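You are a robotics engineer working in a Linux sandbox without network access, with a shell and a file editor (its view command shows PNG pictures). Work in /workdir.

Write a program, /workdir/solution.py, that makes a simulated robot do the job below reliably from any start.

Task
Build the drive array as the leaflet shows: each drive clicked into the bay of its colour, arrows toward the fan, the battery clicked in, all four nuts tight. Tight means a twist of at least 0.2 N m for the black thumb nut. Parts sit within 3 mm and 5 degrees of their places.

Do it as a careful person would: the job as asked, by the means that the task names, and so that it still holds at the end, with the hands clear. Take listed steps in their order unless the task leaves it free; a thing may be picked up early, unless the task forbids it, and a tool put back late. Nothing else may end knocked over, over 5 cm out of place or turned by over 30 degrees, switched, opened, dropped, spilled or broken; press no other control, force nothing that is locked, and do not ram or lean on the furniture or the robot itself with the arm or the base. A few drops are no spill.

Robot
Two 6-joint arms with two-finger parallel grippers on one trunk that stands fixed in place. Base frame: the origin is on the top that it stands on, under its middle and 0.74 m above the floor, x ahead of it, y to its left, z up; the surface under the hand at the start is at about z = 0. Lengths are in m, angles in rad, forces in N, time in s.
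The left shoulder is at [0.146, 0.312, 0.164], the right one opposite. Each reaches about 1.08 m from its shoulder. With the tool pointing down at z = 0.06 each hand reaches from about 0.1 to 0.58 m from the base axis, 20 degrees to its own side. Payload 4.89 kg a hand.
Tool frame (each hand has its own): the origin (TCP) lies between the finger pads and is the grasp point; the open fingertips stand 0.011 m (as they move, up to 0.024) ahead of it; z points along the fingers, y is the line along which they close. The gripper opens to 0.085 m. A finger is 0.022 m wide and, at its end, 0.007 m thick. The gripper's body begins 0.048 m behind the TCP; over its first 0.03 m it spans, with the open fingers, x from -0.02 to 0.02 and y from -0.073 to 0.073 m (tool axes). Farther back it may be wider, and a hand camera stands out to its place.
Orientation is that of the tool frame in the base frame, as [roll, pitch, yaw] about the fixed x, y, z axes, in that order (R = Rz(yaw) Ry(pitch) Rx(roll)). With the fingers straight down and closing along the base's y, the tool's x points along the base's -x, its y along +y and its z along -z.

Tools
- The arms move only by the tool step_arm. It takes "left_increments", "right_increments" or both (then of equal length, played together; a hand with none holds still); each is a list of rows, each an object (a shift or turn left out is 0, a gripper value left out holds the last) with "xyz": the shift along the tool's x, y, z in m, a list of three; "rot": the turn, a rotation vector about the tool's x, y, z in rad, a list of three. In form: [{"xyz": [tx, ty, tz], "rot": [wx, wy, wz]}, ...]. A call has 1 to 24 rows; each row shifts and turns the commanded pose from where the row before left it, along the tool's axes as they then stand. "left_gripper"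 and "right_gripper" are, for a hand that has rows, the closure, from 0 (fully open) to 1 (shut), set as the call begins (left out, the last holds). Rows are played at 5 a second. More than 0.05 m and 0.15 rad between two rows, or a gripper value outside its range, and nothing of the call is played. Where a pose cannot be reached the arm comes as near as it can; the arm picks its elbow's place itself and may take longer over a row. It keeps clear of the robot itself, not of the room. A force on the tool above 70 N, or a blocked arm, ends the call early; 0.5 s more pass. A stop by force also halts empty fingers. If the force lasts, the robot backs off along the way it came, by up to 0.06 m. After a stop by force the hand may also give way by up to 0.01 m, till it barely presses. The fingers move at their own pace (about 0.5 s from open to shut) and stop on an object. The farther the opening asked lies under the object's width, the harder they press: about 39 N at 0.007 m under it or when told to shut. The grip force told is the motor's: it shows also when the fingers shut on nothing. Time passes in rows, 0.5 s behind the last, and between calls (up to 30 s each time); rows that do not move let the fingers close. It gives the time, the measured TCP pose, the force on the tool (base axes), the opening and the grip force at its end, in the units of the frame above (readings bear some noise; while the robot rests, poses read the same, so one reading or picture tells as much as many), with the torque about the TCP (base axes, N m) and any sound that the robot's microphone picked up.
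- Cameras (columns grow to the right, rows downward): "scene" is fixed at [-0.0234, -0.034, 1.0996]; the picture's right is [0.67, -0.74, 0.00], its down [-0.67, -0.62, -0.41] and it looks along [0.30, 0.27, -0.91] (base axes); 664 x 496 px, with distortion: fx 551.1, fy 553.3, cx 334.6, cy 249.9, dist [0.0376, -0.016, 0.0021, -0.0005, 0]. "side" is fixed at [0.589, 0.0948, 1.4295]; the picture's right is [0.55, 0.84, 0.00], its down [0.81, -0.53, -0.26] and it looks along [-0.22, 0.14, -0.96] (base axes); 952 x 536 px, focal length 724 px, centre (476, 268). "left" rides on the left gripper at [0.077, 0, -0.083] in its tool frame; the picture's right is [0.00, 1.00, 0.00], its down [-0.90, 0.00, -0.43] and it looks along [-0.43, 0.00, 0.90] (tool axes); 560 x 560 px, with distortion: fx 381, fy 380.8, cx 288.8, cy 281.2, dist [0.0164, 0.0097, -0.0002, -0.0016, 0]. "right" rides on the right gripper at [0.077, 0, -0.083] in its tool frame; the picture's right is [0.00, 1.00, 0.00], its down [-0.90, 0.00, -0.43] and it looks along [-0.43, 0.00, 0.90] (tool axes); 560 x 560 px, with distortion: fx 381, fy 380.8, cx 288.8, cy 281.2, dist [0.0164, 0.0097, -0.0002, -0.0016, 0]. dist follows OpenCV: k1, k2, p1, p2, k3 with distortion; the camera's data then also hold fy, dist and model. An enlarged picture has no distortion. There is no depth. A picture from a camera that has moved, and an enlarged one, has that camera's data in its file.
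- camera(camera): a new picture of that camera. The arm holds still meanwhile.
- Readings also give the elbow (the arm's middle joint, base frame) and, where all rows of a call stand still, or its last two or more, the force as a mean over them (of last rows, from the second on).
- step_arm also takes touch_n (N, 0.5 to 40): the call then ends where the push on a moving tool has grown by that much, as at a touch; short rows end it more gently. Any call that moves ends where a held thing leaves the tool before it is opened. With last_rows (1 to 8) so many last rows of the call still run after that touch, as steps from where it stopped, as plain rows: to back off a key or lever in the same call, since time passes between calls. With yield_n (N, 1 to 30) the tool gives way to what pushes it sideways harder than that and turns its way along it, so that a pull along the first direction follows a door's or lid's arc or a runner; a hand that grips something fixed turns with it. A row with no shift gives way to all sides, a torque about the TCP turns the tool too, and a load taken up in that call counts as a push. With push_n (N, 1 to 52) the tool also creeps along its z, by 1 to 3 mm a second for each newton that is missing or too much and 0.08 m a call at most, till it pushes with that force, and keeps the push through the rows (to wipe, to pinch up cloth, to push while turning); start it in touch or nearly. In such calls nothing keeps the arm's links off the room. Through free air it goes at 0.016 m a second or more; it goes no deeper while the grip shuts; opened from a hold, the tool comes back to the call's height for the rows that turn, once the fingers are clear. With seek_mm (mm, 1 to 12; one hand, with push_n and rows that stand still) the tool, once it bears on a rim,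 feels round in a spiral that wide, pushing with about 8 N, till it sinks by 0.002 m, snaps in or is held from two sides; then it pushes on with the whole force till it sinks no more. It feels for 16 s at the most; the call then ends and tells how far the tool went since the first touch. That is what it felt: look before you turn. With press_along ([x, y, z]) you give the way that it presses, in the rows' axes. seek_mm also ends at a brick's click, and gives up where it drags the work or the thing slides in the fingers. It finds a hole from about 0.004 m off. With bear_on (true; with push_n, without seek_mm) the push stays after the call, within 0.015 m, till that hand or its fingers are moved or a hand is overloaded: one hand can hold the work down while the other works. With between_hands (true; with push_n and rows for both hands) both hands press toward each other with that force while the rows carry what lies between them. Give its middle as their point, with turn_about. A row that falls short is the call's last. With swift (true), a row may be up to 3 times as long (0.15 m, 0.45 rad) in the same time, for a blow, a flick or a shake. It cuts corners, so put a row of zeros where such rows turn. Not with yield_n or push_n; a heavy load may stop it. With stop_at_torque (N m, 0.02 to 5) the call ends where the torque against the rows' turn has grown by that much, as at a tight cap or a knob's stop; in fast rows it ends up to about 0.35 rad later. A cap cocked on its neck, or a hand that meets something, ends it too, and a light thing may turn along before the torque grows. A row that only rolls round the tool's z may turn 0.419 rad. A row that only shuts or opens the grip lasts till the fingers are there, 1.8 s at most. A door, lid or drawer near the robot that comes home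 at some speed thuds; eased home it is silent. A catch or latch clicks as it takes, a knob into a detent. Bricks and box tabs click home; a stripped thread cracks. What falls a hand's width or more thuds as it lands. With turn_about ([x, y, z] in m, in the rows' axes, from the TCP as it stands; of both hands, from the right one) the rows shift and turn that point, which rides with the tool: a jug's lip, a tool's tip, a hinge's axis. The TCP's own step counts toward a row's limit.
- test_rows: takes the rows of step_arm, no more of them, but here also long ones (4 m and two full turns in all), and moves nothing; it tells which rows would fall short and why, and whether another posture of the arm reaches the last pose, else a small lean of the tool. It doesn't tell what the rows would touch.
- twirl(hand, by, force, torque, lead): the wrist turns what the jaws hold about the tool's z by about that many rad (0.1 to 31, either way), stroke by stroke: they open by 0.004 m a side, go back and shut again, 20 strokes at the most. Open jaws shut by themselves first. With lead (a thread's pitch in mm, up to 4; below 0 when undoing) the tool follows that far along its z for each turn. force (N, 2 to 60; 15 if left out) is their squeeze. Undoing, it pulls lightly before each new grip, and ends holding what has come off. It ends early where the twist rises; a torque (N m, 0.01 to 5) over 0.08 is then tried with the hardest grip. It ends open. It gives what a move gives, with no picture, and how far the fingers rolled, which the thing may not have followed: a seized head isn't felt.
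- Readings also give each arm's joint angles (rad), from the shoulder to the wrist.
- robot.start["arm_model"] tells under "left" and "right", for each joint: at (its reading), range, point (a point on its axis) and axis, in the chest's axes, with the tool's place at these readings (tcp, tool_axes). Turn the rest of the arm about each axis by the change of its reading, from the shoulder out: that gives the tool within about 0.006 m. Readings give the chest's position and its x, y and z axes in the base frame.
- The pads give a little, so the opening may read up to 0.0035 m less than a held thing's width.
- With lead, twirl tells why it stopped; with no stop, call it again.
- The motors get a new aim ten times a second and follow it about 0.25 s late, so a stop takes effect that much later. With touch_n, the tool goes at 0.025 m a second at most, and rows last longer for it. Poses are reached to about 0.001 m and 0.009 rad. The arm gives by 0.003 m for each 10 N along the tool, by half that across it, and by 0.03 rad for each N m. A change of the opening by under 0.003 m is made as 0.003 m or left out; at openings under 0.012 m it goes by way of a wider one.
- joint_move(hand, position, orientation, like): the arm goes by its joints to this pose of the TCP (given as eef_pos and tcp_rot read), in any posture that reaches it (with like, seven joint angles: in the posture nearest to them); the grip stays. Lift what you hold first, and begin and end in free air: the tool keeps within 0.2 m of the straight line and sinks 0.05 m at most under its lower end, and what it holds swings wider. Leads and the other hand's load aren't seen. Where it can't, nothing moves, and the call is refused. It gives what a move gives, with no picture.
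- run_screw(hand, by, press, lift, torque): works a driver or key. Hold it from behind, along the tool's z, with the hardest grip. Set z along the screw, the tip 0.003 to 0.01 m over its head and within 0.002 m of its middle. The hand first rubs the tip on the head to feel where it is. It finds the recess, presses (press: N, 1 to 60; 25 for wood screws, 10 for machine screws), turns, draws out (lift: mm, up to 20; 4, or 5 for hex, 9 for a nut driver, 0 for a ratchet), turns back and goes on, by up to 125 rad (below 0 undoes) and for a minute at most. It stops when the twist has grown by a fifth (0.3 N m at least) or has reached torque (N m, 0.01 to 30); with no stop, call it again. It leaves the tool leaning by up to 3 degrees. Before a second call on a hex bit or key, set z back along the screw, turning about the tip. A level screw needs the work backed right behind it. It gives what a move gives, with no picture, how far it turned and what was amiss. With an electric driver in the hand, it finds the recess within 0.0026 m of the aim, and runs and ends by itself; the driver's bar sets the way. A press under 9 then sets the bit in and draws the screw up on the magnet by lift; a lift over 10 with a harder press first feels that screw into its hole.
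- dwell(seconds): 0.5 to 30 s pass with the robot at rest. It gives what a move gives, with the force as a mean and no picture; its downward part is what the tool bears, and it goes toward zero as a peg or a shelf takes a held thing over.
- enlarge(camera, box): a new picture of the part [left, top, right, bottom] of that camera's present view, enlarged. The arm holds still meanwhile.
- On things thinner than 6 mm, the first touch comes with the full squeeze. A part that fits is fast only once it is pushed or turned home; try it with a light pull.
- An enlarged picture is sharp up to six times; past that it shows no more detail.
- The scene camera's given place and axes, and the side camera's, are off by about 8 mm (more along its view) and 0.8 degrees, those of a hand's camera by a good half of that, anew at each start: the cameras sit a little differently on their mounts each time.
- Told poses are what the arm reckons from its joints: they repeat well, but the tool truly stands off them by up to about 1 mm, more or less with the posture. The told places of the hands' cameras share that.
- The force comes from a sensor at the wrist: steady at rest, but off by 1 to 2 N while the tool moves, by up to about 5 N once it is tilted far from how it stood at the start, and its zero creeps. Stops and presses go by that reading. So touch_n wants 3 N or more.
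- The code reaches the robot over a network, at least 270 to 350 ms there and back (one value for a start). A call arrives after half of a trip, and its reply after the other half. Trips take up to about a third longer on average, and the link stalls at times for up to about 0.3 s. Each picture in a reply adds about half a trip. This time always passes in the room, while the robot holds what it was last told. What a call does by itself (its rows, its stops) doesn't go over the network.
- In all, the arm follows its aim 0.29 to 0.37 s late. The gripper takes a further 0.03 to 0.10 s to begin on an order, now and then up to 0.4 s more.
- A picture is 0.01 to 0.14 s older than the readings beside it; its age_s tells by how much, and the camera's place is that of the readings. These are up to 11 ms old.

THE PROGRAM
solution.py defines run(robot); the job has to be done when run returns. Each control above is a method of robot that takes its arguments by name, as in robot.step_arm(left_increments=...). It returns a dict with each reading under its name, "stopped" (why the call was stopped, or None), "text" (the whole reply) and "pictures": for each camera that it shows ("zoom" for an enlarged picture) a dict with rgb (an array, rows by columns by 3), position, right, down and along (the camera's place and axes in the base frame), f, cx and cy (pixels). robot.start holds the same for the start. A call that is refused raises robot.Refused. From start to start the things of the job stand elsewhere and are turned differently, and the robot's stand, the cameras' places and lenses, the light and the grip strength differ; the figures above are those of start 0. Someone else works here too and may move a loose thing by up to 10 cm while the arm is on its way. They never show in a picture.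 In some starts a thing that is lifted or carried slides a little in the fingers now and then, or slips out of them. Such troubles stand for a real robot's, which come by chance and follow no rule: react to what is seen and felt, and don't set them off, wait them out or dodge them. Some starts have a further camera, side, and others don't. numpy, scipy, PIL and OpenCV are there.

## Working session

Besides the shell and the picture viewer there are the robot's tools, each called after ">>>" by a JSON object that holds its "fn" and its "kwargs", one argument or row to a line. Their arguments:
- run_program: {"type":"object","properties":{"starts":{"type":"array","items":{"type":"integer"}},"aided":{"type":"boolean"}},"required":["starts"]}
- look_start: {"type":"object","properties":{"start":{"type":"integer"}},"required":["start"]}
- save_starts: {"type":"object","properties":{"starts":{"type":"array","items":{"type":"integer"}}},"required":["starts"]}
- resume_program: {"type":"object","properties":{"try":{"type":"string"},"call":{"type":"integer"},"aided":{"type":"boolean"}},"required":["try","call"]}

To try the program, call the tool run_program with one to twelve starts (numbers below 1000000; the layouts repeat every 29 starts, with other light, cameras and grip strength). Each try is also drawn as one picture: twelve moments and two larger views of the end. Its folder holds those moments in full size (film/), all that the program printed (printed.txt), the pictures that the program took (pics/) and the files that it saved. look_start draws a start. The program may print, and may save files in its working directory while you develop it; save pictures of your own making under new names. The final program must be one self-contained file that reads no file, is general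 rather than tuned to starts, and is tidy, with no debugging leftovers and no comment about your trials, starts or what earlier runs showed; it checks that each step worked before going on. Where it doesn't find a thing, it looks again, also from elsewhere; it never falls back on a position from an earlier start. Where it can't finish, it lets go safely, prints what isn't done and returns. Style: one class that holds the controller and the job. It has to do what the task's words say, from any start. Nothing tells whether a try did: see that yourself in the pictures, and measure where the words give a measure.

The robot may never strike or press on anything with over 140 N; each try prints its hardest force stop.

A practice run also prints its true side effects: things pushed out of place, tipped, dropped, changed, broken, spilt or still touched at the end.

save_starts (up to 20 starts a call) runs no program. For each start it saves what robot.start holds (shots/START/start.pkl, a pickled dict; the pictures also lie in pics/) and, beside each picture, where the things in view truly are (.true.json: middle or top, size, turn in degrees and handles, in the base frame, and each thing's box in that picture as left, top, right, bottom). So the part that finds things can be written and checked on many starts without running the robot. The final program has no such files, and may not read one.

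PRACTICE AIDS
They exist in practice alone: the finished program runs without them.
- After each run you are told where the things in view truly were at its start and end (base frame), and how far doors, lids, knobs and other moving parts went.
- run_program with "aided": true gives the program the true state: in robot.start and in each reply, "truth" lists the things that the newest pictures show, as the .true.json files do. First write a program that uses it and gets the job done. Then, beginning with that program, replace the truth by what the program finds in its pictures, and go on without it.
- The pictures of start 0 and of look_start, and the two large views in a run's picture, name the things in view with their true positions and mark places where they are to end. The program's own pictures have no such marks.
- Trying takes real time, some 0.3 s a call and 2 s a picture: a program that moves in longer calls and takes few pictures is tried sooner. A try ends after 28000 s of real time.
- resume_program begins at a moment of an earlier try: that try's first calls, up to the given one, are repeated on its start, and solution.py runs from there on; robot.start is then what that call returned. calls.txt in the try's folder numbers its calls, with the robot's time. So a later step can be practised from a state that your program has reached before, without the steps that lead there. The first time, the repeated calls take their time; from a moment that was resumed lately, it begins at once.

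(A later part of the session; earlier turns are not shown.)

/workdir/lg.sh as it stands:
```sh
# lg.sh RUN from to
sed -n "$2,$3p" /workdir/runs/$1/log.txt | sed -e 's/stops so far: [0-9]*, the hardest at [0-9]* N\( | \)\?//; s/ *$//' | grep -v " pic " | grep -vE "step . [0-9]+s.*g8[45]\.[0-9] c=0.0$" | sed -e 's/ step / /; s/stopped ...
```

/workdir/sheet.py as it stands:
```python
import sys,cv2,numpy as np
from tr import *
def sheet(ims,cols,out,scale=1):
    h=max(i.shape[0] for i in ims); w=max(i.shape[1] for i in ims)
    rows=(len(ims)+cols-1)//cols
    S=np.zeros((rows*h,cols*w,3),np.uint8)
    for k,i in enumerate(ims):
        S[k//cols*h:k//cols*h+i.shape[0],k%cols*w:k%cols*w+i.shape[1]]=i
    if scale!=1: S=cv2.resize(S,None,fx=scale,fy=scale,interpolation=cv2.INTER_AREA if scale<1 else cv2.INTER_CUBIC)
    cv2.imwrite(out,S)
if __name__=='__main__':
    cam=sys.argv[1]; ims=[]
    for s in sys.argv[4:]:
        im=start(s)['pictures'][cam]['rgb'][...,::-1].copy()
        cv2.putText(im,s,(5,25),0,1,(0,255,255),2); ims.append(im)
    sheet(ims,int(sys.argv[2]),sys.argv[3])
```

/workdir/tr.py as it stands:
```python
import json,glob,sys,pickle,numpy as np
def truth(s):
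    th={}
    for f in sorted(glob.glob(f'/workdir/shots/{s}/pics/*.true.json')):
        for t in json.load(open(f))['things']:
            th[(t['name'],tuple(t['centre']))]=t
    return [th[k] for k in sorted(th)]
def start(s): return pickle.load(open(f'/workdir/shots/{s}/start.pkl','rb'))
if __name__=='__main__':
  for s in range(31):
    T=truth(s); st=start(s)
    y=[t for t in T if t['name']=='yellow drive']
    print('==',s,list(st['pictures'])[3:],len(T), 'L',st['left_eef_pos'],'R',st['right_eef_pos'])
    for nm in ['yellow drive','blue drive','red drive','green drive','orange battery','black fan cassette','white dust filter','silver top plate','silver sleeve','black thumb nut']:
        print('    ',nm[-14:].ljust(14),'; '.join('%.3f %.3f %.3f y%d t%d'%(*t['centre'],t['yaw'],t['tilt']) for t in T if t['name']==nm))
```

View /workdir/start0/pics/000_side.png

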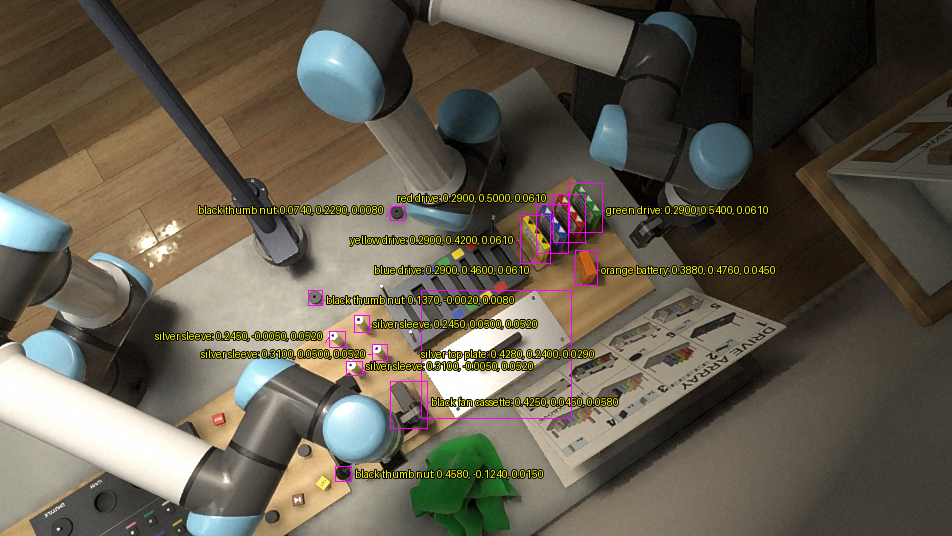

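```bash
cd /workdir && ls runs; grep -n "=====" runs/010_start4/log.txt | head -30; bash lg.sh 010_start4 130 260 170
```

```text
003_start1
004_start1
005_start1
006_start1
006_start14
006_start15
006_start4
007_start1
008_start0
008_start10
008_start13
008_start14
008_start15
008_start17
008_start2
008_start21
008_start22
008_start4
008_start5
008_start9
009_start0
009_start4
009_start9
010_start0
010_start4
010_start9
011_start4
012_start0
69:===== install battery [333.1 268.5 44.2] y51.1 t0.6
96:===== install yellow [238.9 269.3 60.8] y0.0 t0.1
125:===== install blue [239.0 309.3 60.8] y-0.1 t0.2
153:===== install red [239.1 349.2 60.8] y-0.1 t0.3
202:===== install green [239.1 389.9 60.7] y-0.1 t0.7
256:===== inspect fan [391.4 -304.2 29.2] y-17.3 t88.9
264:===== install fan [391.5 -303.9 29.7] y-16.8 t89.9
266:===== turn_up fan [391.5 -303.9 29.7] y-16.8 t89.9
284:===== inspect fan [378.1 330.1 57.9] y89.8 t0.4
292:===== install fan [377.9 329.7 57.4] y90.0 t0.1
317:===== install filter [374.0 -165.9 61.5] y-0.1 t0.3
343:===== install sleeve [194.0 -155.5 51.9] y-3.4 t0.1
372:===== install sleeve [259.2 -155.4 51.5] y3.1 t0.1
403:===== install sleeve [193.9 -100.4 52.0] y-3.4 t0.2
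434:===== install sleeve [258.8 -100.4 52.2] y4.6 t0.2
477:===== install plate [376.8 89.1 10.9] y0.0 t0.3
537:===== inspect nut [295.2 -206.5 17.0] y0.0 t0.0
546:===== install nut [295.5 -206.2 17.1] y55.0 t0.2
599:===== recover nut [277.8 -32.4 149.0] y-135.3 t0.2
630:===== inspect nut [106.2 -167.5 8.0] y0.0 t0.0
639:===== install nut [106.0 -166.6 7.8] y117.5 t0.4
679:===== inspect nut [17.7 -166.0 8.0] y0.0 t0.0
688:===== install nut [17.9 -165.1 7.6] y75.9 t0.7
690:===== turn_up nut [17.9 -165.1 7.6] y75.9 t0.7
708:===== inspect nut [57.8 -149.0 8.1] y-135.2 t0.2
717:===== install nut [57.2 -149.1 7.9] y24.1 t0.5
769:===== recover nut [176.4 -32.7 149.4] y45.0 t0.7
778:===== inspect nut [7.2 381.5 12.5] y0.0 t0.0
783:===== inspect nut [334.2 -316.0 8.0] y0.0 t0.0
792:===== inspect nut [404.7 -424.0 12.5] y0.0 t0.0
  fit take blue blue 0.88 [239.0 309.6 60.9] y-0.1 t0.2 d [-0.0 0.3 0.1]
135 R 234s [239.9 309.7 149.4] [-0.1 -0.5 -180.0] F [0.0 -0.3 -0.2] g25.2
136 R 236s [238.9 309.7 149.2] [-0.2 -0.1 180.0] F [0.2 0.0 0.1] g25.2
137 R 239s [238.9 310.1 114.1] [-0.2 -0.1 180.0] F [0.2 -0.2 0.9] g25.2 touch_n=5
138 R 241s [238.9 310.1 114.3] [-0.2 -0.1 180.0] F [-0.1 -0.1 0.8] g12.9 c=1.0
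139 R 242s [238.9 309.4 149.5] [-0.2 -0.1 180.0] F [-0.2 0.3 -1.9] g12.9
141 R 247s [227.2 64.1 170.6] [-0.1 -0.1 180.0] F [0.2 0.0 -1.4] g12.9
  fit measure blue 0.89 [227.7 63.8 116.6] y0.1 t0.3 d [0.4 -0.4 -2.9]
INHAND [-0.5 -0.4 53.8] y180.0 t179.6 moved [-0.5 -0.4 0.3]
  fit track_chassis chassis 0.91 [227.3 89.5 44.6] y-0.1 t0.1 d [-0.2 -0.4 0.3]
GOAL [227.3 64.6 70.6] y-0.1 t0.1
143 R 250s [226.5 65.9 156.3] [-0.1 0.4 180.0] F [-0.1 0.4 -0.7] g12.9
144 R 251s [225.7 64.6 156.1] [-0.1 0.4 180.0] F [-0.1 -0.2 -0.6] g12.9
145 R 254s [226.1 64.9 141.3] [-0.1 0.4 180.0] F [-0.1 -0.4 -1.1] g12.9 touch_n=4
146 R 257s [226.7 65.1 124.6] [-0.1 0.2 180.0] F [-2.3 -6.3 27.3] g12.9 touch_n=30 heard: snap | r10 TOUCH
147 R 258s [226.7 65.1 124.6] [-0.1 0.2 180.0] F [0.7 0.4 -3.1] g12.9
148 R 260s [226.8 65.2 125.0] [-0.1 0.2 180.0] F [-0.2 -0.1 -1.0] g20.1 c=0.76
149 R 262s [226.8 65.2 184.6] [-0.1 0.2 180.0] F [-0.2 -0.5 0.1] g20.1
  fit track_chassis chassis 0.90 [227.2 89.6 44.5] y-0.1 t0.1 d [-0.1 0.1 -0.1]
  fit offset blue blue 0.84 [226.6 64.2 71.3] y-0.2 t0.8 d [-0.6 -0.5 0.7]
OFFSET [-0.6 -0.5 0.7] y-0.1 t0.7
===== install red [239.1 349.2 60.8] y-0.1 t0.3
WAY right cost 0.27 gap 25 grip [0.0 -0.0 53.5] y180.0 t0.0 take [238.8 349.4 114.3] y179.9 t0.3 put [227.4 163.7 123.9] y179.9 t0.1
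154 R 270s [239.8 350.3 164.0] [0.0 -0.2 0.0] F [-0.2 0.2 0.7] g25.2 c=0.71
155 R 272s [240.2 349.9 164.4] [0.2 -0.1 0.1] F [0.1 -0.0 0.1] g25.2 c=0.71
  fit take red red 0.89 [239.5 349.4 60.8] y-0.0 t0.3 d [0.4 0.2 -0.0]
157 R 274s [238.8 349.0 149.1] [0.6 0.0 0.1] F [-0.2 0.2 -0.1] g25.2
158 R 276s [238.6 349.0 149.2] [0.4 -1.1 0.1] F [-0.2 0.1 -0.4] g25.2
159 R 278s [239.0 349.1 114.2] [0.4 -1.1 0.1] F [-0.3 0.3 0.3] g25.2 touch_n=5
160 R 280s [238.9 349.1 114.4] [0.4 -1.1 0.1] F [-0.8 0.1 0.5] g12.9 c=1.0
161 R 282s [239.4 349.3 149.3] [0.3 -1.1 0.1] F [0.1 0.3 -1.4] g12.9
163 R 286s [229.4 164.4 170.0] [0.1 0.1 0.1] F [0.4 0.2 -1.6] g12.9
  fit measure red 0.90 [229.0 163.7 116.9] y0.1 t1.1 d [1.0 0.3 -1.9]
INHAND [0.6 -0.3 53.0] y0.0 t179.0 moved [0.6 -0.3 -0.5]
  fit track_chassis chassis 0.88 [226.9 89.3 44.7] y-0.1 t0.1 d [-0.3 -0.2 0.2]
GOAL [227.1 163.4 70.6] y-0.1 t0.1
165 R 288s [226.3 164.0 156.0] [-0.4 0.0 0.1] F [0.1 -0.0 -0.7] g12.9
166 R 290s [226.3 162.7 156.2] [0.3 -0.8 0.1] F [-0.1 -0.0 -1.3] g12.9
167 R 292s [226.7 163.0 148.4] [0.3 -0.8 0.1] F [0.8 0.7 -1.5] g12.9 touch_n=4 r7 TOUCH
168 R 293s [226.6 162.7 160.3] [0.3 -0.8 0.1] F [0.5 -0.5 -1.0] g12.9
169 R 295s [227.3 164.0 169.4] [-0.2 -0.9 0.1] F [0.1 -0.4 -1.7] g12.9
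  fit measure red 0.90 [227.3 162.8 116.3] y0.0 t0.2 d [-0.0 0.1 -2.6]
INHAND [0.5 -0.4 53.1] y0.1 t179.0 moved [0.5 -0.4 -0.3]
  fit track_chassis chassis 0.89 [226.6 89.2 44.8] y-0.1 t0.1 d [-0.3 -0.2 0.1]
GOAL [226.8 163.2 70.7] y-0.1 t0.1
171 R 297s [224.5 162.4 156.0] [-0.1 -1.4 -0.6] F [0.0 -0.1 -1.2] g12.9
172 R 298s [225.2 163.5 156.1] [-0.2 -0.9 -0.1] F [-0.0 -0.2 -1.4] g12.9
173 R 300s [226.2 163.6 149.4] [-0.2 -0.9 -0.1] F [-0.4 -0.2 -1.1] g12.9 touch_n=4 r6 TOUCH
174 R 302s [225.8 163.6 161.1] [-0.2 -0.9 -0.1] F [-0.5 0.3 -1.3] g12.9
175 R 303s [227.3 163.0 169.6] [-0.2 -0.4 -0.1] F [0.2 0.2 -1.2] g12.9
  fit measure red 0.90 [227.2 162.0 116.2] y-0.1 t0.6 d [0.0 0.0 -2.5]
INHAND [0.5 -0.4 53.1] y0.1 t179.0 moved [0.5 -0.4 -0.3]
  fit track_chassis chassis 0.89 [226.9 89.2 44.7] y-0.1 t0.1 d [0.3 0.1 -0.2]
GOAL [227.1 163.3 70.6] y-0.1 t0.1
177 R 305s [224.9 163.6 155.9] [0.1 -1.6 -0.1] F [0.0 0.3 -1.1] g12.9
178 R 307s [225.2 162.7 156.1] [-0.1 -0.7 -0.1] F [-0.7 0.0 -1.2] g12.9
179 R 308s [225.9 164.0 155.7] [-0.5 -1.3 -0.1] F [0.1 -0.3 -1.3] g12.9
180 R 312s [226.2 163.8 140.9] [-0.3 -1.3 0.0] F [-0.1 1.4 -1.0] g12.9 touch_n=4
181 R 315s [226.8 164.1 124.5] [-0.2 -1.3 -0.1] F [-0.2 -1.9 25.0] g12.9 touch_n=30 heard: snap
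182 R 316s [226.8 164.0 124.5] [-0.1 -1.3 -0.1] F [3.0 5.3 -3.0] g12.9
183 R 318s [226.8 164.0 124.5] [-0.1 -1.3 -0.1] F [-0.1 0.4 0.3] g20.1 c=0.76
184 R 320s [226.2 163.2 184.6] [-0.5 -1.0 -0.1] F [-0.2 -0.4 -0.1] g20.1
  fit track_chassis chassis 0.86 [227.0 89.2 44.7] y-0.1 t0.1 d [0.1 -0.1 -0.0]
  fit offset red red 0.88 [227.2 163.1 71.0] y-0.0 t0.2 d [0.1 -0.1 0.4]
OFFSET [0.1 -0.1 0.4] y0.1 t0.2
===== install green [239.1 389.9 60.7] y-0.1 t0.7
WAY right cost 0.25 gap 25 grip [0.0 -0.0 53.5] y180.0 t0.0 take [238.8 389.3 114.2] y179.9 t0.7 put [227.1 97.3 124.1] y179.9 t0.1
189 R 326s [240.9 389.2 163.7] [0.4 -0.3 -0.1] F [-0.3 0.4 0.2] g25.2 c=0.71
  fit take green green 0.89 [238.7 389.4 60.5] y0.0 t0.0 d [-0.4 -0.5 -0.2]
191 R 328s [238.9 389.0 148.4] [0.3 0.2 -0.1] F [0.2 0.5 -0.5] g25.2
192 R 330s [238.9 389.3 113.7] [0.3 0.2 -0.1] F [-0.2 0.6 0.4] g25.2 touch_n=5
193 R 333s [239.0 389.3 113.8] [0.8 0.3 -0.1] F [0.1 0.4 0.5] g12.9 c=1.0
194 R 334s [239.1 389.1 148.5] [0.7 0.3 -0.1] F [-0.2 0.2 -1.6] g12.9
196 R 339s [229.4 97.4 169.9] [0.1 0.3 -0.1] F [0.2 0.2 -1.7] g12.9
  fit measure green 0.90 [229.4 96.6 116.7] y-0.1 t0.0 d [1.6 0.3 -2.0]
INHAND [1.6 -0.3 52.8] y-0.0 t179.6 moved [1.6 -0.3 -0.7]
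  fit track_chassis chassis 0.90 [226.7 89.3 44.6] y0.0 t0.0 d [-0.2 0.2 -0.1]
GOAL [226.7 97.3 70.6] y0.0 t0.0
198 R 341s [225.3 97.9 155.0] [-0.4 0.2 -0.1] F [0.2 0.2 -1.3] g12.9
199 R 343s [225.5 98.2 149.1] [-0.4 0.3 -0.1] F [-0.1 0.3 -0.9] g12.9 touch_n=4 r6 TOUCH
200 R 344s [225.4 97.6 161.1] [-0.4 0.3 -0.1] F [0.1 -0.4 -1.4] g12.9
201 R 346s [227.4 97.9 169.2] [-0.0 0.8 -0.1] F [-0.2 0.1 -1.5] g12.9
  fit measure green 0.87 [226.9 97.2 116.0] y-0.0 t0.4 d [-0.1 0.1 -2.7]
INHAND [1.6 -0.4 52.9] y-0.0 t179.5 moved [1.6 -0.4 -0.6]
  fit track_chassis chassis 0.90 [226.8 89.4 44.7] y-0.0 t0.0 d [0.1 0.0 0.1]
GOAL [226.8 97.4 70.7] y-0.0 t0.0
203 R 348s [225.7 96.6 155.9] [0.2 -0.1 -0.1] F [-0.3 0.3 -1.3] g12.9
204 R 350s [225.8 96.6 155.6] [0.1 0.4 -0.1] F [-0.5 0.5 -1.1] g12.9
205 R 352s [225.4 96.9 149.1] [0.1 0.2 -0.1] F [1.5 -0.2 -1.1] g12.9 touch_n=4 r7 TOUCH
206 R 353s [225.1 97.0 160.6] [0.1 0.4 -0.1] F [0.1 0.5 -2.0] g12.9
207 R 354s [228.2 97.2 169.1] [-0.0 0.9 -0.1] F [0.4 0.3 -1.4] g12.9
  fit measure green 0.88 [227.7 96.8 116.2] y-0.0 t0.5 d [-0.0 -0.0 -2.5]
INHAND [1.5 -0.3 52.9] y-0.0 t179.5 moved [1.5 -0.3 -0.6]
  fit track_chassis chassis 0.90 [226.9 89.4 44.6] y-0.0 t0.1 d [0.0 0.1 -0.1]
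GOAL [226.9 97.4 70.6] y-0.0 t0.1
209 R 357s [225.9 97.8 155.7] [-0.0 0.9 -0.1] F [0.1 -0.1 -0.8] g12.9
210 R 358s [225.7 97.8 155.3] [-0.4 0.3 -0.1] F [0.1 0.1 -1.0] g12.9
211 R 360s [226.0 98.2 147.8] [-0.3 0.2 0.0] F [0.9 0.3 -1.3] g12.9 touch_n=4 r6 TOUCH
212 R 380s [230.4 99.2 124.7] [-0.5 1.8 -0.3] F [-0.4 0.3 6.2] g12.9 push_n=9 seek_mm=4 the right tool went since the first touch: [0.0043, 0.0012, -0.0003]
213 R 382s [230.5 100.0 124.7] [-0.6 1.2 -0.3] F [-16.9 -6.2 35.1] g12.9 touch_n=30 r6 TOUCH
214 R 383s [230.4 100.0 124.7] [-0.6 1.2 -0.3] F [-0.3 0.0 -0.6] g12.9
215 R 385s [230.4 100.0 124.7] [-0.6 1.2 -0.3] F [-0.2 -0.2 -0.7] g20.1 c=0.76
216 R 387s [230.0 99.7 185.3] [-0.6 1.2 -0.3] F [0.0 0.1 0.0] g20.1
  fit track_chassis chassis 0.84 [227.0 89.6 44.5] y-0.1 t0.1 d [0.1 0.1 -0.1]
  fit offset green green 0.86 [226.3 97.7 71.6] y0.1 t0.3 d [-0.7 0.2 1.0]
OFFSET [-0.7 0.2 1.0] y0.2 t0.2
218 R 390s [230.0 99.7 185.2] [-0.6 1.2 -0.3] F [0.2 0.4 -0.5] g0.0 c=1.0
219 R 391s [227.6 98.4 158.5] [-0.6 1.2 -0.3] F [-0.2 0.1 0.2] g0.0
220 R 394s [228.2 98.7 147.3] [-0.3 0.6 -0.3] F [-3.0 -4.7 33.6] g0.0 touch_n=32 heard: snap | r11 TOUCH
221 R 396s [227.1 98.4 192.1] [-0.3 0.6 -0.3] F [-0.2 -0.2 -0.3] g24.8 c=0.71
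  fit track_chassis chassis 0.87 [227.0 89.3 44.7] y-0.0 t0.1 d [0.0 -0.3 0.1]
  fit offset green green 0.89 [226.8 97.4 70.6] y0.2 t0.1 d [-0.2 0.1 -0.1]
OFFSET [-0.2 0.1 -0.1] y0.3 t0.1
===== inspect fan [391.4 -304.2 29.2] y-17.3 t88.9
```

```bash
cd /workdir && grep -n "=====" runs/010_start9/log.txt | tail -22; bash lg.sh 010_start4 639 678 220
```

```text
648:===== install nut [374.9 -264.6 13.2] y2.9 t90.0
650:===== turn_up nut [374.9 -264.6 13.2] y2.9 t90.0
654:===== recover nut [374.9 -264.6 13.2] y2.9 t90.0
663:===== inspect nut [7.4 382.8 12.5] y0.0 t0.0
667:===== inspect nut [375.4 -265.6 8.0] y0.0 t0.0
676:===== install nut [374.9 -264.8 13.2] y2.8 t89.9
678:===== turn_up nut [374.9 -264.8 13.2] y2.8 t89.9
682:===== recover nut [374.9 -264.8 13.2] y2.8 t89.9
691:===== inspect nut [373.9 -265.8 8.0] y0.0 t0.0
700:===== install nut [374.9 -264.6 13.0] y2.4 t90.1
702:===== turn_up nut [374.9 -264.6 13.0] y2.4 t90.1
706:===== recover nut [374.9 -264.6 13.0] y2.4 t90.1
715:===== inspect nut [408.4 -424.8 12.5] y0.0 t0.0
724:===== inspect nut [373.9 -267.1 8.0] y0.0 t0.0
733:===== install nut [374.9 -264.6 13.4] y3.3 t90.1
735:===== turn_up nut [374.9 -264.6 13.4] y3.3 t90.1
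747:===== recover nut [374.7 -264.7 12.8] y2.5 t90.1
756:===== inspect nut [375.2 -265.7 8.0] y0.0 t0.0
765:===== install nut [375.2 -264.1 13.0] y-3.9 t89.9
767:===== turn_up nut [375.2 -264.1 13.0] y-3.9 t89.9
789:===== inspect nut [378.6 170.5 17.3] y-89.8 t0.1
798:===== install nut [378.2 171.0 15.4] y-178.9 t0.6
===== install nut [106.0 -166.6 7.8] y117.5 t0.4
WAY right cost 0.67 gap 38 grip [0.0 -0.0 25.0] y180.0 t0.0 take [106.2 -166.7 32.8] y27.5 t0.4 put [277.3 211.4 166.6] y44.9 t0.1
561 R 1056s [106.4 -168.5 82.5] [-0.7 -0.5 -152.6] F [-0.1 0.5 0.1] g38.1 c=0.55
  fit take nut nut 0.84 [105.6 -166.7 8.3] y-152.8 t0.6 d [-0.4 -0.1 0.5]
563 R 1058s [106.1 -166.2 69.0] [-0.1 -0.9 -152.6] F [-0.1 0.7 -0.1] g38.1
564 R 1060s [106.3 -167.2 68.0] [-0.5 -0.3 -152.6] F [-0.2 0.6 -0.1] g38.1
565 R 1062s [105.8 -167.0 33.0] [-0.4 -0.3 -152.6] F [-0.2 -0.1 -0.5] g38.1 touch_n=5
566 R 1064s [105.8 -167.0 33.1] [-0.5 -0.3 -152.6] F [-0.1 0.1 -0.4] g25.5 c=1.0
567 R 1066s [105.5 -167.3 68.1] [-0.5 -0.3 -152.6] F [0.1 1.1 -0.5] g25.5
569 R 1070s [277.3 209.8 217.6] [-0.1 -0.1 -135.3] F [0.6 1.5 -0.5] g25.5
  fit measure nut 0.85 [277.2 210.3 192.7] y-135.4 t0.2 d [0.4 0.1 -2.4]
INHAND [-0.5 -0.2 24.8] y0.0 t179.9 moved [-0.5 -0.2 -0.3]
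  fit target nut post 0.80 [277.3 211.6 145.6] y-0.1 t0.1 d [1.5 1.8 -0.0]
GOAL [277.3 211.6 141.6] y-135.1 t0.1
571 R 1073s [277.3 211.1 184.7] [-0.0 -0.3 -135.4] F [-0.1 0.2 -0.7] g25.5
572 R 1074s [277.1 212.0 184.8] [-0.3 -0.7 -134.7] F [-0.2 0.5 0.1] g25.5
573 R 1076s [277.2 210.9 184.8] [-0.0 -0.3 -135.2] F [-0.1 0.2 -0.4] g25.5
574 R 1078s [277.3 211.2 173.8] [0.0 -0.3 -135.1] F [0.0 0.6 -0.1] g25.2 touch_n=4 r8 TOUCH
575 twir R 1106s [277.9 211.8 173.5] [0.1 -0.8 -118.8] F [0.7 0.8 -0.9] g38.1 by=6 fingers rolled: 6.004 | strokes: 4
576 R 1107s [277.9 211.7 193.5] [0.1 -0.8 -118.8] F [0.1 0.4 -0.6] g41.1 c=0.53
  fit offset nut nut 0.85 [277.2 211.4 147.9] y-125.3 t0.2 d [-0.1 0.1 6.3]
OFFSET [0.0 -0.1 6.3] y9.8 t0.1
578 R 1110s [277.7 212.1 167.9] [0.8 -0.8 -118.8] F [0.3 0.4 -0.6] g41.1
579 R 1111s [277.9 210.6 168.1] [-0.7 0.1 -118.8] F [0.1 0.6 -0.3] g41.1
580 R 1113s [276.3 211.9 167.7] [0.2 0.1 -118.8] F [-0.2 0.4 -0.2] g41.1
581 twir R 1177s [278.2 211.7 165.7] [-0.2 -0.2 90.8] F [0.5 0.7 -0.2] g38.1 by=25 fingers rolled: 18.326 | strokes: 7
582 R 1178s [278.0 211.6 185.3] [-0.2 -0.2 90.8] F [0.1 0.2 -0.5] g41.1 c=0.53
  fit offset nut nut 0.90 [278.0 211.2 144.9] y-126.9 t0.1 d [0.7 -0.2 3.3]
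OFFSET [-0.4 0.6 3.3] y8.1 t0.1
584 R 1181s [278.4 210.9 164.9] [0.0 -0.6 90.8] F [0.5 0.7 0.0] g41.1
585 twir R 1238s [278.6 211.5 163.4] [-0.3 0.5 141.8] F [0.4 0.3 -0.6] g38.1 by=25 fingers rolled: 11.956 | strokes: 6 | stopped: rose to the torque asked for
586 R 1240s [278.5 211.5 183.6] [-0.3 0.5 141.8] F [0.1 0.4 -0.9] g41.1 c=0.53
  fit offset nut nut 0.87 [278.1 211.4 142.8] y-121.5 t0.1 d [0.8 0.1 1.1]
OFFSET [-0.6 0.5 1.1] y13.6 t0.2
588 R 1242s [278.4 211.2 223.9] [-0.3 0.5 141.8] F [-0.0 0.5 -0.3] g41.1
```

```bash
cd /workdir && bash lg.sh 011_start4 1 60 200; echo ------; bash lg.sh 012_start0 1 40 200; ls runs/011_start4; cat t14.py; cat t2.py
```

```text
------
calls.txt
film
film.png
pics
printed.txt
solution.py
from t2 import *
def why(self,hand,T,gap,boxes):
    arm,other=self.arms[hand],HANDS[hand==HANDS[0]]
    q=posture_for(arm,T[None])
    if not np.all((q>arm.low)&(q<arm.high)): return 'lim'+str(np.flatnonzero(~((q>arm.low)&(q<arm.high))[0]))+'%.2f'%q[0][np.flatnonzero(~((q>arm.low)&(q<arm.high))[0])[0]]
    T,capsules=skeleton(arm,q); balls=hand_balls(gap); gripper,radii=apply(T,balls[:,:3]),balls[:,3]
    links,lr=capsule_balls(capsules[1:]); wrist,wr=capsule_balls(capsules[3:])
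    body=skeleton(self.arms[other],self.parked(other))[1]+capsules[:2]
    gaps=[box_gaps(gripper,boxes)-radii-np.where(radii>.01,.005,.001),box_gaps(links,boxes)-lr-.005,capsule_gaps(gripper,body)-radii-.012,capsule_gaps(wrist,body)-wr-.012]
    m=[g.min() for g in gaps]; k=int(np.argmin(m))
    return ['gb','lb','gs','ws'][k]+'%d:%.0f'%(gaps[k].argmin(),m[k]*1000)
for s in map(int,sys.argv[1:]):
    j=setup(s)
    for k in ['battery','yellow','blue','red','green','fan','filter','sleeve','plate']:
        for p in [p for p in j.parts if p.kind==k]:
            p.seat=j.seats(k)[0][0]; p.pose=j.chassis@p.seat
    for p in [p for p in j.parts if p.kind=='nut']:
        seats,depth=j.seats('nut')
        w=next(j.ways(p,seating_grips('nut'),[j.chassis@g for g in seats],depth),None)
        if w is None:
            t0=time.time();goals=j.resting_places(p,[np.eye(4)])
            w=next(j.ways(p,turning_grips('nut',p.pose),goals,.015),None)
            g=seating_grips('nut')[0]; hand='right'
            print(s,p.pose[:3,3],'t',p.tilt,[why(j,hand,pose(p.pose[:3,3])@spin(a)@g.pose,g.gap,j.obstacles(p)) for a in np.arange(6)*np.pi/3],
              w and '%s %.0f/%.0f'%(w.hand,np.degrees(slant(w.path[0])),np.degrees(slant(w.path[-1]))),'%.0fs'%(time.time()-t0),flush=True)
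import sys,time
for f in ('a_head','b_vision','b2_shapes','b3_search','c_motion','d_look','e_job'): pass
exec(''.join(open(f'src/{f}.py').read() for f in ('a_head','b_vision','b2_shapes','b3_search','c_motion','d_look','e_job')))
from tr import *
np.set_printoptions(precision=3,suppress=True,linewidth=150)
KIND={'yellow drive':'yellow','blue drive':'blue','red drive':'red','green drive':'green','orange battery':'battery','black fan cassette':'fan','white dust filter':'filter','silver top plate':'plate','silver sleeve':'sleeve','black thumb nut':'nut'}
def tpose(t):
    k=KIND[t['name']]; c=np.array(t['centre'])
    if k=='plate': c[2]-=0.0185
    return pose(c)@spin(np.radians(t['yaw'])+np.pi/2)
def chassis_true(s):
    g=[t for t in truth(s%29) if t['name']=='white dust filter'][0]['centre']
    return pose((np.round((g[0]-.1475-.0275)/.05)*.05+.0275,g[1]+.255,DECK))
def setup(s):
    j=DriveArrayJob(Record(start=start(s))); T=truth(s); j.hand='left'
    j.chassis=chassis_true(s); j.bench=raised(j.chassis,-DECK)
    j.parts=[Record(kind=KIND[t['name']],pose=tpose(t),tilt=t['tilt'],seat=None,sure=True) for t in T if t['name'] in KIND]
    for p in j.parts:
        if p.kind in DRIVES or p.kind=='plate': p.pose[:3,:3]=np.eye(3)
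    for h in HANDS: j.aim[h]=skeleton(j.arms[h],j.parked(h))[0][0]
    return j
if __name__=='__main__':
 for s in map(int,sys.argv[1:]):
    j=setup(s)
    out=[];t0=time.time()
    for k in ['battery','yellow','blue','red','green','fan','filter','sleeve','plate','nut']:
        for i,p in enumerate([p for p in j.parts if p.kind==k]):
            seats,depth=j.seats(k); t1=time.time()
            w=next(j.ways(p,seating_grips(k),[j.chassis@g for g in seats],depth),None)
            if w is None: out.append(f'{k}:NONE{(p.pose[:3,3]-j.bench[:3,3])}t{p.tilt}'); p.seat=seats[0]
            else:
                out.append('%s:%s%d/%d'%(k[:2],w.hand[0].upper(),np.degrees(heading(w.path[-1]@DOWN)),np.degrees(slant(w.path[0])))); j.hand=w.hand; p.seat=seats[w.goal]
            if time.time()-t1>3: out[-1]+='(%.0fs)'%(time.time()-t1)
            p.pose=j.chassis@p.seat
    print(s,j.bench[:2,3],' '.join(out),'%.1fs'%(time.time()-t0),flush=True)sed: can't read /workdir/runs/011_start4/log.txt: No such file or directory
sed: can't read /workdir/runs/012_start0/log.txt: No such file or directory
```

```bash
cd /workdir && cat runs/011_start4/solution.py | tail -40; cat runs/011_start4/printed.txt | cut -c1-220 | tail -30; echo; tail -30 runs/012_start0/solution.py; cat runs/012_start0/printed.txt | cut -c1-220 | tail; cat ds.py
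```

```text
import numpy as np
def run(robot):
    def show(tag,r):
        print(tag,np.round(np.array(r['right_eef_pos'])*1000,1),np.round(np.degrees(r['right_tcp_rot']),1),np.round(r['right_force'],1),r['stopped'])
    def truth():
        t=robot.camera(camera='scene')['truth']
        print([(x['name'][-6:],x['centre'],x['yaw'],x['tilt']) for x in t if 'plate' in x['name'] or 'filter' in x['name']])
    print(list(robot.start)[:30]); truth()
    Z=[{},{}]
    a=np.radians(0.5)
    for tag,rows in (('yaw',[{'rot':[0,0,a]},{},{'rot':[0,0,-2*a]},{},{'rot':[0,0,a]}]),('y',[{'xyz':[0,.001,0]},{},{'xyz':[0,-.002,0]},{},{'xyz':[0,.001,0]}]),('x',[{'xyz':[.001,0,0]},{},{'xyz':[-.002,0,0]},{},{'xyz':[.001,0,0]}])):
        show(tag,robot.step_arm(right_increments=rows+Z,push_n=5))
    truth()
['stopped', 'text', 'clock', 'left_eef_pos', 'left_tcp_rot', 'left_force', 'left_torque', 'left_finger_gap', 'left_grip_force', 'left_joint angles', 'left_elbow', 'right_eef_pos', 'right_tcp_rot', 'right_force', 'right_t
[('filter', [0.229, -0.008, 0.072], -90.0, 0), (' plate', [0.227, 0.09, 0.153], -90.0, 1)]
yaw [227.1  88.9 175.9] [-179.6    1.2  -89.9] [ 3.2  0.2 -0.5] None
y [227.2  88.6 175.2] [-179.7    1.3  -89.9] [0.6 0.2 1.5] None
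x [227.1  88.7 175.3] [-179.7    1.1  -90. ] [ 0.3  0.4 -0.5] None
[('filter', [0.229, -0.008, 0.072], -90.0, 0), (' plate', [0.227, 0.09, 0.151], -90.0, 0)]

import numpy as np
def run(robot):
    def show(tag,r):
        print(tag,round(r['clock']),np.round(np.array(r['left_eef_pos'])*1000,1),np.round(np.degrees(r['left_tcp_rot']),1),np.round(r['left_force'],1),str(r['stopped'])[:90],[l for l in r['text'].split('\n') if 'first touch' in l])
    show('s',robot.start)
    for k in range(2):
        r=robot.step_arm(left_increments=[{}]*3,push_n=9,seek_mm=3); show('seek',r)
        if r['left_eef_pos'][2]<0.21: break
    show('down',robot.step_arm(left_increments=[{'xyz':[0,0,.004]}]*20,touch_n=10))
s 544 [227.7 116.2 223.5] [-179.9    0.3 -135.3] [-0.4  1.2  0. ] stopped in row 4 (left hand): the force on the tool changed by as much as was asked; the c []
seek 555 [226.5 117.6 143.4] [-179.4   -0.2 -135.4] [-0.4  1.1 -0.1] None ['the left tool went since the first touch: [-0.0008, 0.001, -0.0799]']
down 557 [226.8 117.5 133.3] [-179.3   -0.2 -135.4] [-0.5 -0.2  1.1] stopped in row 5 (left hand): the force on the tool changed by as much as was asked; the c []
import pickle,glob,json,cv2,numpy as np
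def load(run,tag=None):
    I=pickle.load(open(f'/workdir/runs/{run}/index.pkl','rb')); F=[f for f in sorted(glob.glob(f'/workdir/runs/{run}/pics/*.png'),key=lambda f:int(f.split('/')[-1].split('_')[0])) if '/000_' not in f]
    out=[]
    for i,f in zip(I,F):
        if tag is None or i['tag'].startswith(tag):
            p=json.load(open(f[:-3]+'json')); p['rgb']=cv2.imread(f)[...,::-1].copy(); i['pic']=p; i['file']=f; out.append(i)
    return out
```

```bash
cd /workdir && bash lg.sh 010_start4 434 536 190 | grep -v "track_chassis"
```

```text
===== install sleeve [258.8 -100.4 52.2] y4.6 t0.2
WAY right cost 0.12 gap 28 grip [-0.0 0.0 44.4] y0.0 t0.0 take [259.0 -100.4 96.6] y72.1 t0.2 put [277.0 -32.6 132.2] y89.9 t0.1
370 R 665s [258.7 -100.9 144.8] [1.2 0.6 -108.0] F [0.2 0.2 -0.3] g27.5 c=0.67
  fit take sleeve sleeve 0.81 [259.2 -100.3 52.1] y72.1 t0.2 d [0.4 0.1 -0.0]
372 R 667s [260.2 -99.4 131.8] [-0.4 -0.9 -108.0] F [0.1 0.2 -0.3] g27.5
373 R 669s [259.0 -101.1 132.0] [0.2 0.0 -108.0] F [-0.3 0.5 0.1] g27.5
374 R 670s [258.8 -100.1 131.8] [0.2 0.0 -108.0] F [-0.0 0.7 -0.1] g27.5
375 R 673s [259.3 -99.7 97.2] [0.2 0.0 -108.0] F [0.1 0.3 0.4] g27.5 touch_n=5
376 R 675s [259.3 -99.8 97.2] [0.2 0.0 -108.0] F [-0.2 0.2 0.3] g15.3 c=1.0
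377 R 677s [258.7 -100.2 132.0] [0.2 0.0 -108.0] F [-0.1 0.6 -0.7] g15.3
379 R 680s [274.0 -34.0 272.3] [1.1 0.2 -89.8] F [0.1 0.7 -0.9] g15.3
  fit measure sleeve 0.88 [274.1 -34.0 227.4] y90.2 t1.1 d [0.3 0.3 -2.2]
INHAND [0.2 -0.3 44.8] y180.0 t179.8 moved [0.2 -0.3 0.4]
  fit target sleeve post 0.73 [277.4 -32.3 145.7] y-0.1 t0.1 d [1.5 1.5 -0.0]
GOAL [277.4 -32.4 87.7] y89.9 t0.1
381 R 682s [278.1 -31.9 239.6] [0.2 -0.2 -90.5] F [-0.0 0.3 -0.7] g15.3
382 R 684s [277.4 -31.9 239.6] [-0.8 -0.4 -90.0] F [0.3 0.5 -0.6] g15.3
383 R 686s [277.3 -32.1 239.4] [-0.5 0.8 -90.0] F [0.1 0.0 -0.7] g15.3
384 R 688s [277.3 -32.0 234.1] [-0.5 0.8 -90.0] F [0.5 0.2 0.4] g15.3 touch_n=4 r5 TOUCH
385 R 689s [276.8 -32.3 246.2] [-0.5 0.8 -90.0] F [0.1 0.2 -0.9] g15.3
386 R 690s [274.1 -33.9 273.4] [1.1 0.2 -90.0] F [-0.3 0.3 -0.3] g15.3
  fit measure sleeve 0.87 [274.0 -34.2 229.3] y90.0 t1.2 d [-0.0 -0.5 -1.7]
INHAND [0.7 -0.3 44.1] y180.0 t179.8 moved [0.7 -0.3 -0.4]
  fit target sleeve post 0.68 [277.3 -32.1 145.5] y-0.1 t0.1 d [1.5 1.5 -0.0]
GOAL [277.3 -32.2 87.5] y89.9 t0.1
388 R 693s [278.3 -31.7 239.0] [-0.7 0.4 -89.9] F [0.1 0.8 -0.7] g15.3
389 R 694s [277.7 -30.3 238.9] [-0.6 -0.5 -89.9] F [0.0 0.7 -0.5] g15.3
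390 R 696s [277.8 -32.6 238.6] [-0.2 0.0 -89.9] F [-0.1 0.8 -0.4] g15.3
391 R 699s [277.5 -32.8 223.7] [-0.1 0.0 -89.9] F [0.1 0.8 -0.4] g15.3 touch_n=4
392 R 700s [277.7 -32.5 223.1] [-0.1 0.1 -89.9] F [-0.1 1.1 0.6] g15.0 touch_n=15 r4 TOUCH
393 R 702s [277.8 -32.3 223.1] [-0.1 0.1 -89.9] F [0.3 0.6 1.1] g15.0 touch_n=15 r3 TOUCH
394 R 703s [277.9 -32.3 223.1] [-0.1 0.1 -89.9] F [0.0 0.7 0.3] g15.0
395 R 705s [277.8 -32.3 223.0] [-0.1 0.1 -89.9] F [-0.2 0.3 -0.1] g22.8 c=0.73
396 R 707s [275.6 -32.6 283.4] [-0.4 0.2 -90.0] F [-0.6 0.4 -0.1] g22.8
  fit offset sleeve sleeve 0.72 [276.6 -32.2 88.6] y90.0 t0.3 d [-0.4 0.1 1.0]
OFFSET [0.1 0.4 1.0] y0.0 t0.3
===== install plate [376.8 89.1 10.9] y0.0 t0.3
WAY right cost 0.05 gap 28 grip [-0.0 -0.0 42.9] y90.0 t0.0 take [376.9 89.0 53.9] y90.0 t0.3 put [226.8 89.7 174.9] y90.0 t0.1
404 R 715s [374.1 87.5 246.1] [0.9 0.2 -89.9] F [0.6 0.8 -0.3] g27.5 c=0.67
  fit take plate plate 0.79 [377.6 89.4 10.3] y-0.1 t0.3 d [0.8 0.3 -0.6]
406 R 718s [380.4 90.5 89.0] [0.7 0.0 -90.0] F [-0.0 0.9 -0.4] g27.5
407 R 720s [377.3 90.0 87.9] [0.2 -0.1 -90.0] F [-0.4 0.7 0.3] g27.5
408 R 721s [376.5 88.4 88.0] [-0.0 0.8 -90.0] F [0.1 0.4 -0.5] g27.5
409 R 724s [377.3 88.9 52.9] [-0.0 0.8 -90.0] F [0.1 0.7 -0.5] g27.5 touch_n=5
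410 R 726s [377.3 88.9 53.2] [-0.0 0.8 -90.0] F [0.3 0.9 0.9] g16.0 c=1.0
411 R 727s [377.0 88.3 87.9] [-0.0 0.8 -90.0] F [-0.5 1.0 -4.6] g16.0
413 R 731s [224.1 87.9 209.6] [1.3 0.4 -90.1] F [-1.1 0.3 -4.4] g16.0
  fit measure plate 0.73 [224.4 89.0 167.1] y-0.1 t1.3 d [0.2 0.6 -1.8]
INHAND [-0.6 -0.2 42.2] y-90.0 t179.9 moved [-0.6 -0.2 -0.7]
GOAL [227.2 89.4 132.1] y-0.1 t0.1
415 R 734s [228.0 89.0 195.5] [-0.1 -0.4 -90.1] F [-0.2 0.7 -4.2] g16.0
416 R 735s [226.8 88.6 195.4] [-0.1 -0.4 -90.1] F [-0.3 0.0 -4.0] g16.0
417 R 736s [226.6 89.4 195.0] [-0.2 0.1 -90.1] F [-0.3 -0.1 -4.0] g16.0
418 R 739s [226.6 89.2 187.6] [-0.2 0.1 -90.2] F [0.3 1.0 -3.8] g16.0 touch_n=4 r7 TOUCH
419 R 740s [226.6 89.2 199.2] [-0.2 0.1 -90.1] F [-0.1 0.3 -4.3] g16.0
420 R 742s [224.2 87.4 209.3] [1.3 0.4 -90.1] F [0.1 0.6 -4.1] g16.0
  fit measure plate 0.63 [224.1 88.8 168.5] y0.1 t1.1 d [-0.2 0.1 -1.1]
INHAND [-0.7 -0.0 40.9] y-90.2 t179.6 moved [-0.7 -0.0 -2.1]
GOAL [227.2 89.4 132.1] y-0.1 t0.1
422 R 744s [227.6 89.3 194.2] [-0.2 0.1 -90.1] F [0.1 0.6 -3.8] g16.0
423 R 745s [226.6 88.2 194.1] [0.7 0.8 -90.1] F [0.2 0.7 -3.8] g16.0
424 R 748s [226.7 88.8 179.3] [0.7 0.8 -90.1] F [-0.1 1.0 -3.8] g16.0 touch_n=4
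425 R 750s [227.1 89.0 177.2] [0.3 0.9 -90.1] F [-0.7 -1.5 9.9] g16.0 touch_n=15
426 R 752s [226.9 88.4 177.7] [0.6 1.0 -90.1] F [0.5 1.3 -0.7] g16.0
427 R 754s [226.9 88.4 177.7] [0.6 0.9 -90.1] F [-0.1 0.8 -0.2] g23.1 c=0.73
428 R 756s [222.8 87.1 377.7] [0.6 0.9 -90.1] F [-0.4 0.3 0.5] g23.1
  fit offset plate plate 0.75 [226.9 88.9 134.5] y-0.1 t0.7 d [-0.3 -0.5 2.4]
OFFSET [-0.3 -0.5 2.4] y-0.1 t0.7
SIGHT nut 0.95 [295.2 -206.5 17.0] y0.0 t0.0; 0.91 [106.2 -166.0 8.0] y0.0 t0.0; 0.76 [17.7 -166.0 8.0] y0.0 t0.0; 0.68 [112.2 -41.5 8.0] y0.0 t0.0; 0.42 [334.2 -316.0 8.0] y0.0 t0.0; 0.42 [
```

```bash
cd /workdir && for r in 010_start0 010_start4 010_start9; do grep -E "fit nut|INSPECT" runs/$r/log.txt | paste - - | awk '{print $3,$4,$7,$8,$9,$10,$12}' | sort -u | awk '{printf "%s; ", $0}' | cut -c1-1500; echo; echo; done; grep -h "fit offset plate" runs/010_start*/log.txt; cat dv.py | head -30
```

```text
0.46 4 False [542.2 439.0 27.2] t78.9; 0.50 3 False [456.6 -273.9 15.3] t23.8; 0.53 2 False [105.4 376.0 16.9] t60.4; 0.74 3 True [360.0 115.4 16.9] t179.7; 0.85 3 True [458.5 -123.9 14.4] t128.1; 0.87 3 True [359.5 -109.8 9.5] t19.0; 0.87 3 True [429.5 160.5 16.7] t0.3; 0.87 3 True [459.2 -124.1 14.3] t129.5; 0.88 3 True [359.4 -109.6 9.6] t19.0; 0.88 3 True [359.6 -109.5 9.5] t19.1; 0.88 3 True [74.5 229.3 7.5] t0.9; 0.89 3 True [359.5 -109.5 9.5] t19.0; 0.89 3 True [359.5 -109.8 9.4] t18.9; 0.89 3 True [359.6 -109.6 9.3] t18.8; 0.89 3 True [359.6 -109.7 8.9] t19.1; 0.89 3 True [465.5 -121.7 13.1] t148.3; 0.90 3 True [359.5 -109.6 9.5] t18.9; 0.90 3 True [359.5 -109.7 9.6] t19.0; 0.90 3 True [359.6 -109.6 9.6] t19.0; 0.90 3 True [359.6 -109.7 9.2] t18.9; 0.91 3 True [137.5 -1.6 7.6] t0.4; 0.91 3 True [359.6 -109.7 9.2] t19.0; 0.92 3 True [424.8 240.1 20.9] t89.9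; 


0.85 3 True [17.9 -165.1 7.6] t0.7; 0.87 3 True [57.2 -149.1 7.9] t0.5; 0.89 3 True [106.0 -166.6 7.8] t0.4; 0.91 3 True [295.5 -206.2 17.1] t0.2; [112.3 -40.5 t0.4 fit nut 0.87 views; [16.2 6.2 t68.1 fit nut 0.85 views; [171.0 -41.8 t0.9 fit nut 0.85 views; [171.6 -40.0 t0.1 fit nut 0.52 views; [174.4 -35.5 t0.6 fit nut 0.83 views; [175.4 -33.3 t0.8 fit nut 0.84 views; [176.0 -35.2 t1.1 fit nut 0.82 views; [176.1 -33.0 t0.3 fit nut 0.87 views; [177.3 -34.4 t1.6 fit nut 0.91 views; [273.7 -34.0 t0.3 fit nut 0.84 views; [278.8 -29.6 t0.6 fit nut 0.86 views; [279.3 -35.6 t0.1 fit nut 0.87 views; [279.3 -36.3 t0.3 fit nut 0.86 views; [279.5 -38.1 t0.1 fit nut 0.87 views; [280.2 -37.2 t0.2 fit nut 0.85 views; [282.4 -38.0 t0.2    ; [283.6 -39.5 t0.8 fit nut 0.89 views; [335.3 -314.7 t21.6 fit nut 0.51 views; [391.5 -303.9 t89.9 INSPECT True [377.9 57.4]; [406.3 -423.2 t21.7 fit nut 0.89 views; [7.2 381.5 t0.0 fit nut 0.54 views; 


0.85 3 True [98.6 -222.4 8.4] t1.3; 0.86 3 True [374.9 -264.6 13.2] t90.0; 0.89 3 True [197.5 -241.3 17.5] t0.2; 0.89 3 True [99.3 -149.3 8.7] t0.6; 0.91 3 True [378.0 10.7 17.5] t0.3; 0.92 3 True [274.5 -234.3 17.6] t0.1; [374.9 -264.6 t90.1 fit nut 0.48 views; [374.9 -264.6 t90.1 fit nut 0.87 views; [374.9 -264.8 t89.9 fit nut 0.85 views; [375.2 -264.1 t89.9 fit nut 0.90 views; [378.2 171.0 t0.6    ; [407.2 -422.2 t22.3 fit nut 0.86 views; [7.4 382.8 t0.0 fit nut 0.85 views; 


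  fit offset plate plate 0.77 [278.8 240.7 131.0] y-0.1 t0.2 from first start [0.3 0.4 0.4]
  fit offset plate plate 0.75 [226.9 88.9 134.5] y-0.1 t0.7 from first start [-0.3 -0.5 2.4]
  fit offset plate plate 0.76 [228.8 90.5 133.4] y-0.1 t0.5 from first start [0.9 -0.1 -0.1]
import os,time,sys
for f in ('a_head','b_vision','b2_shapes','b3_search'): 
    if not os.path.exists(f'/workdir/src/{f}.py'): continue
    exec(open(f'/workdir/src/{f}.py').read())
import ds,pickle
from sheet import sheet
from tr import truth,start
np.set_printoptions(precision=1,suppress=True,linewidth=170)
RUNS=[0,2,4,5,9,10,13,14,15,17,21,22]
KIND={'yellow drive':'yellow','blue drive':'blue','red drive':'red','green drive':'green','orange battery':'battery','black fan cassette':'fan','white dust filter':'filter','silver top plate':'plate','silver sleeve':'sleeve','black thumb nut':'nut'}
def tpose(t):
    k=KIND[t['name']]; c=np.array(t['centre'])
    if k=='plate': c[2]-=0.0185
    return pose(c)@spin(np.radians(t['yaw'])+np.pi/2)
def chassis_true(s):
    g=[t for t in truth(s%29) if t['name']=='white dust filter'][0]['centre']
    return pose((np.round((g[0]-.1475-.0275)/.05)*.05+.0275,g[1]+.255,DECK))
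CAL=pickle.load(open('/workdir/v/cal.pkl','rb')) if os.path.exists('/workdir/v/cal.pkl') else {}
def views(s,tag,cal=True,run='008'):
    out=[]
    for i in ds.load(f'{run}_start{s}',tag):
        p=i['pic']
        if 'dist' in p:
            K=np.array([[p['f'],0,p['cx']-.5],[0,p['fy'],p['cy']-.5],[0,0,1]]); K2=K.copy(); K2[1,1]=p['f']
            p['rgb']=cv2.undistort(p['rgb'],K,np.array(p['dist']),None,K2)
        v=make_view(p,CAL[s,i['hand']] if cal else np.eye(4),np.c_[apply(i['tool'],hand_balls(i['gap'])[3:,:3]),hand_balls(i['gap'])[3:,3]])
        v.i=i; out.append(v)
    return out

def draw(v,form,T,solids=(),col=(0,255,0),im=None,k=2,mask=False):
```

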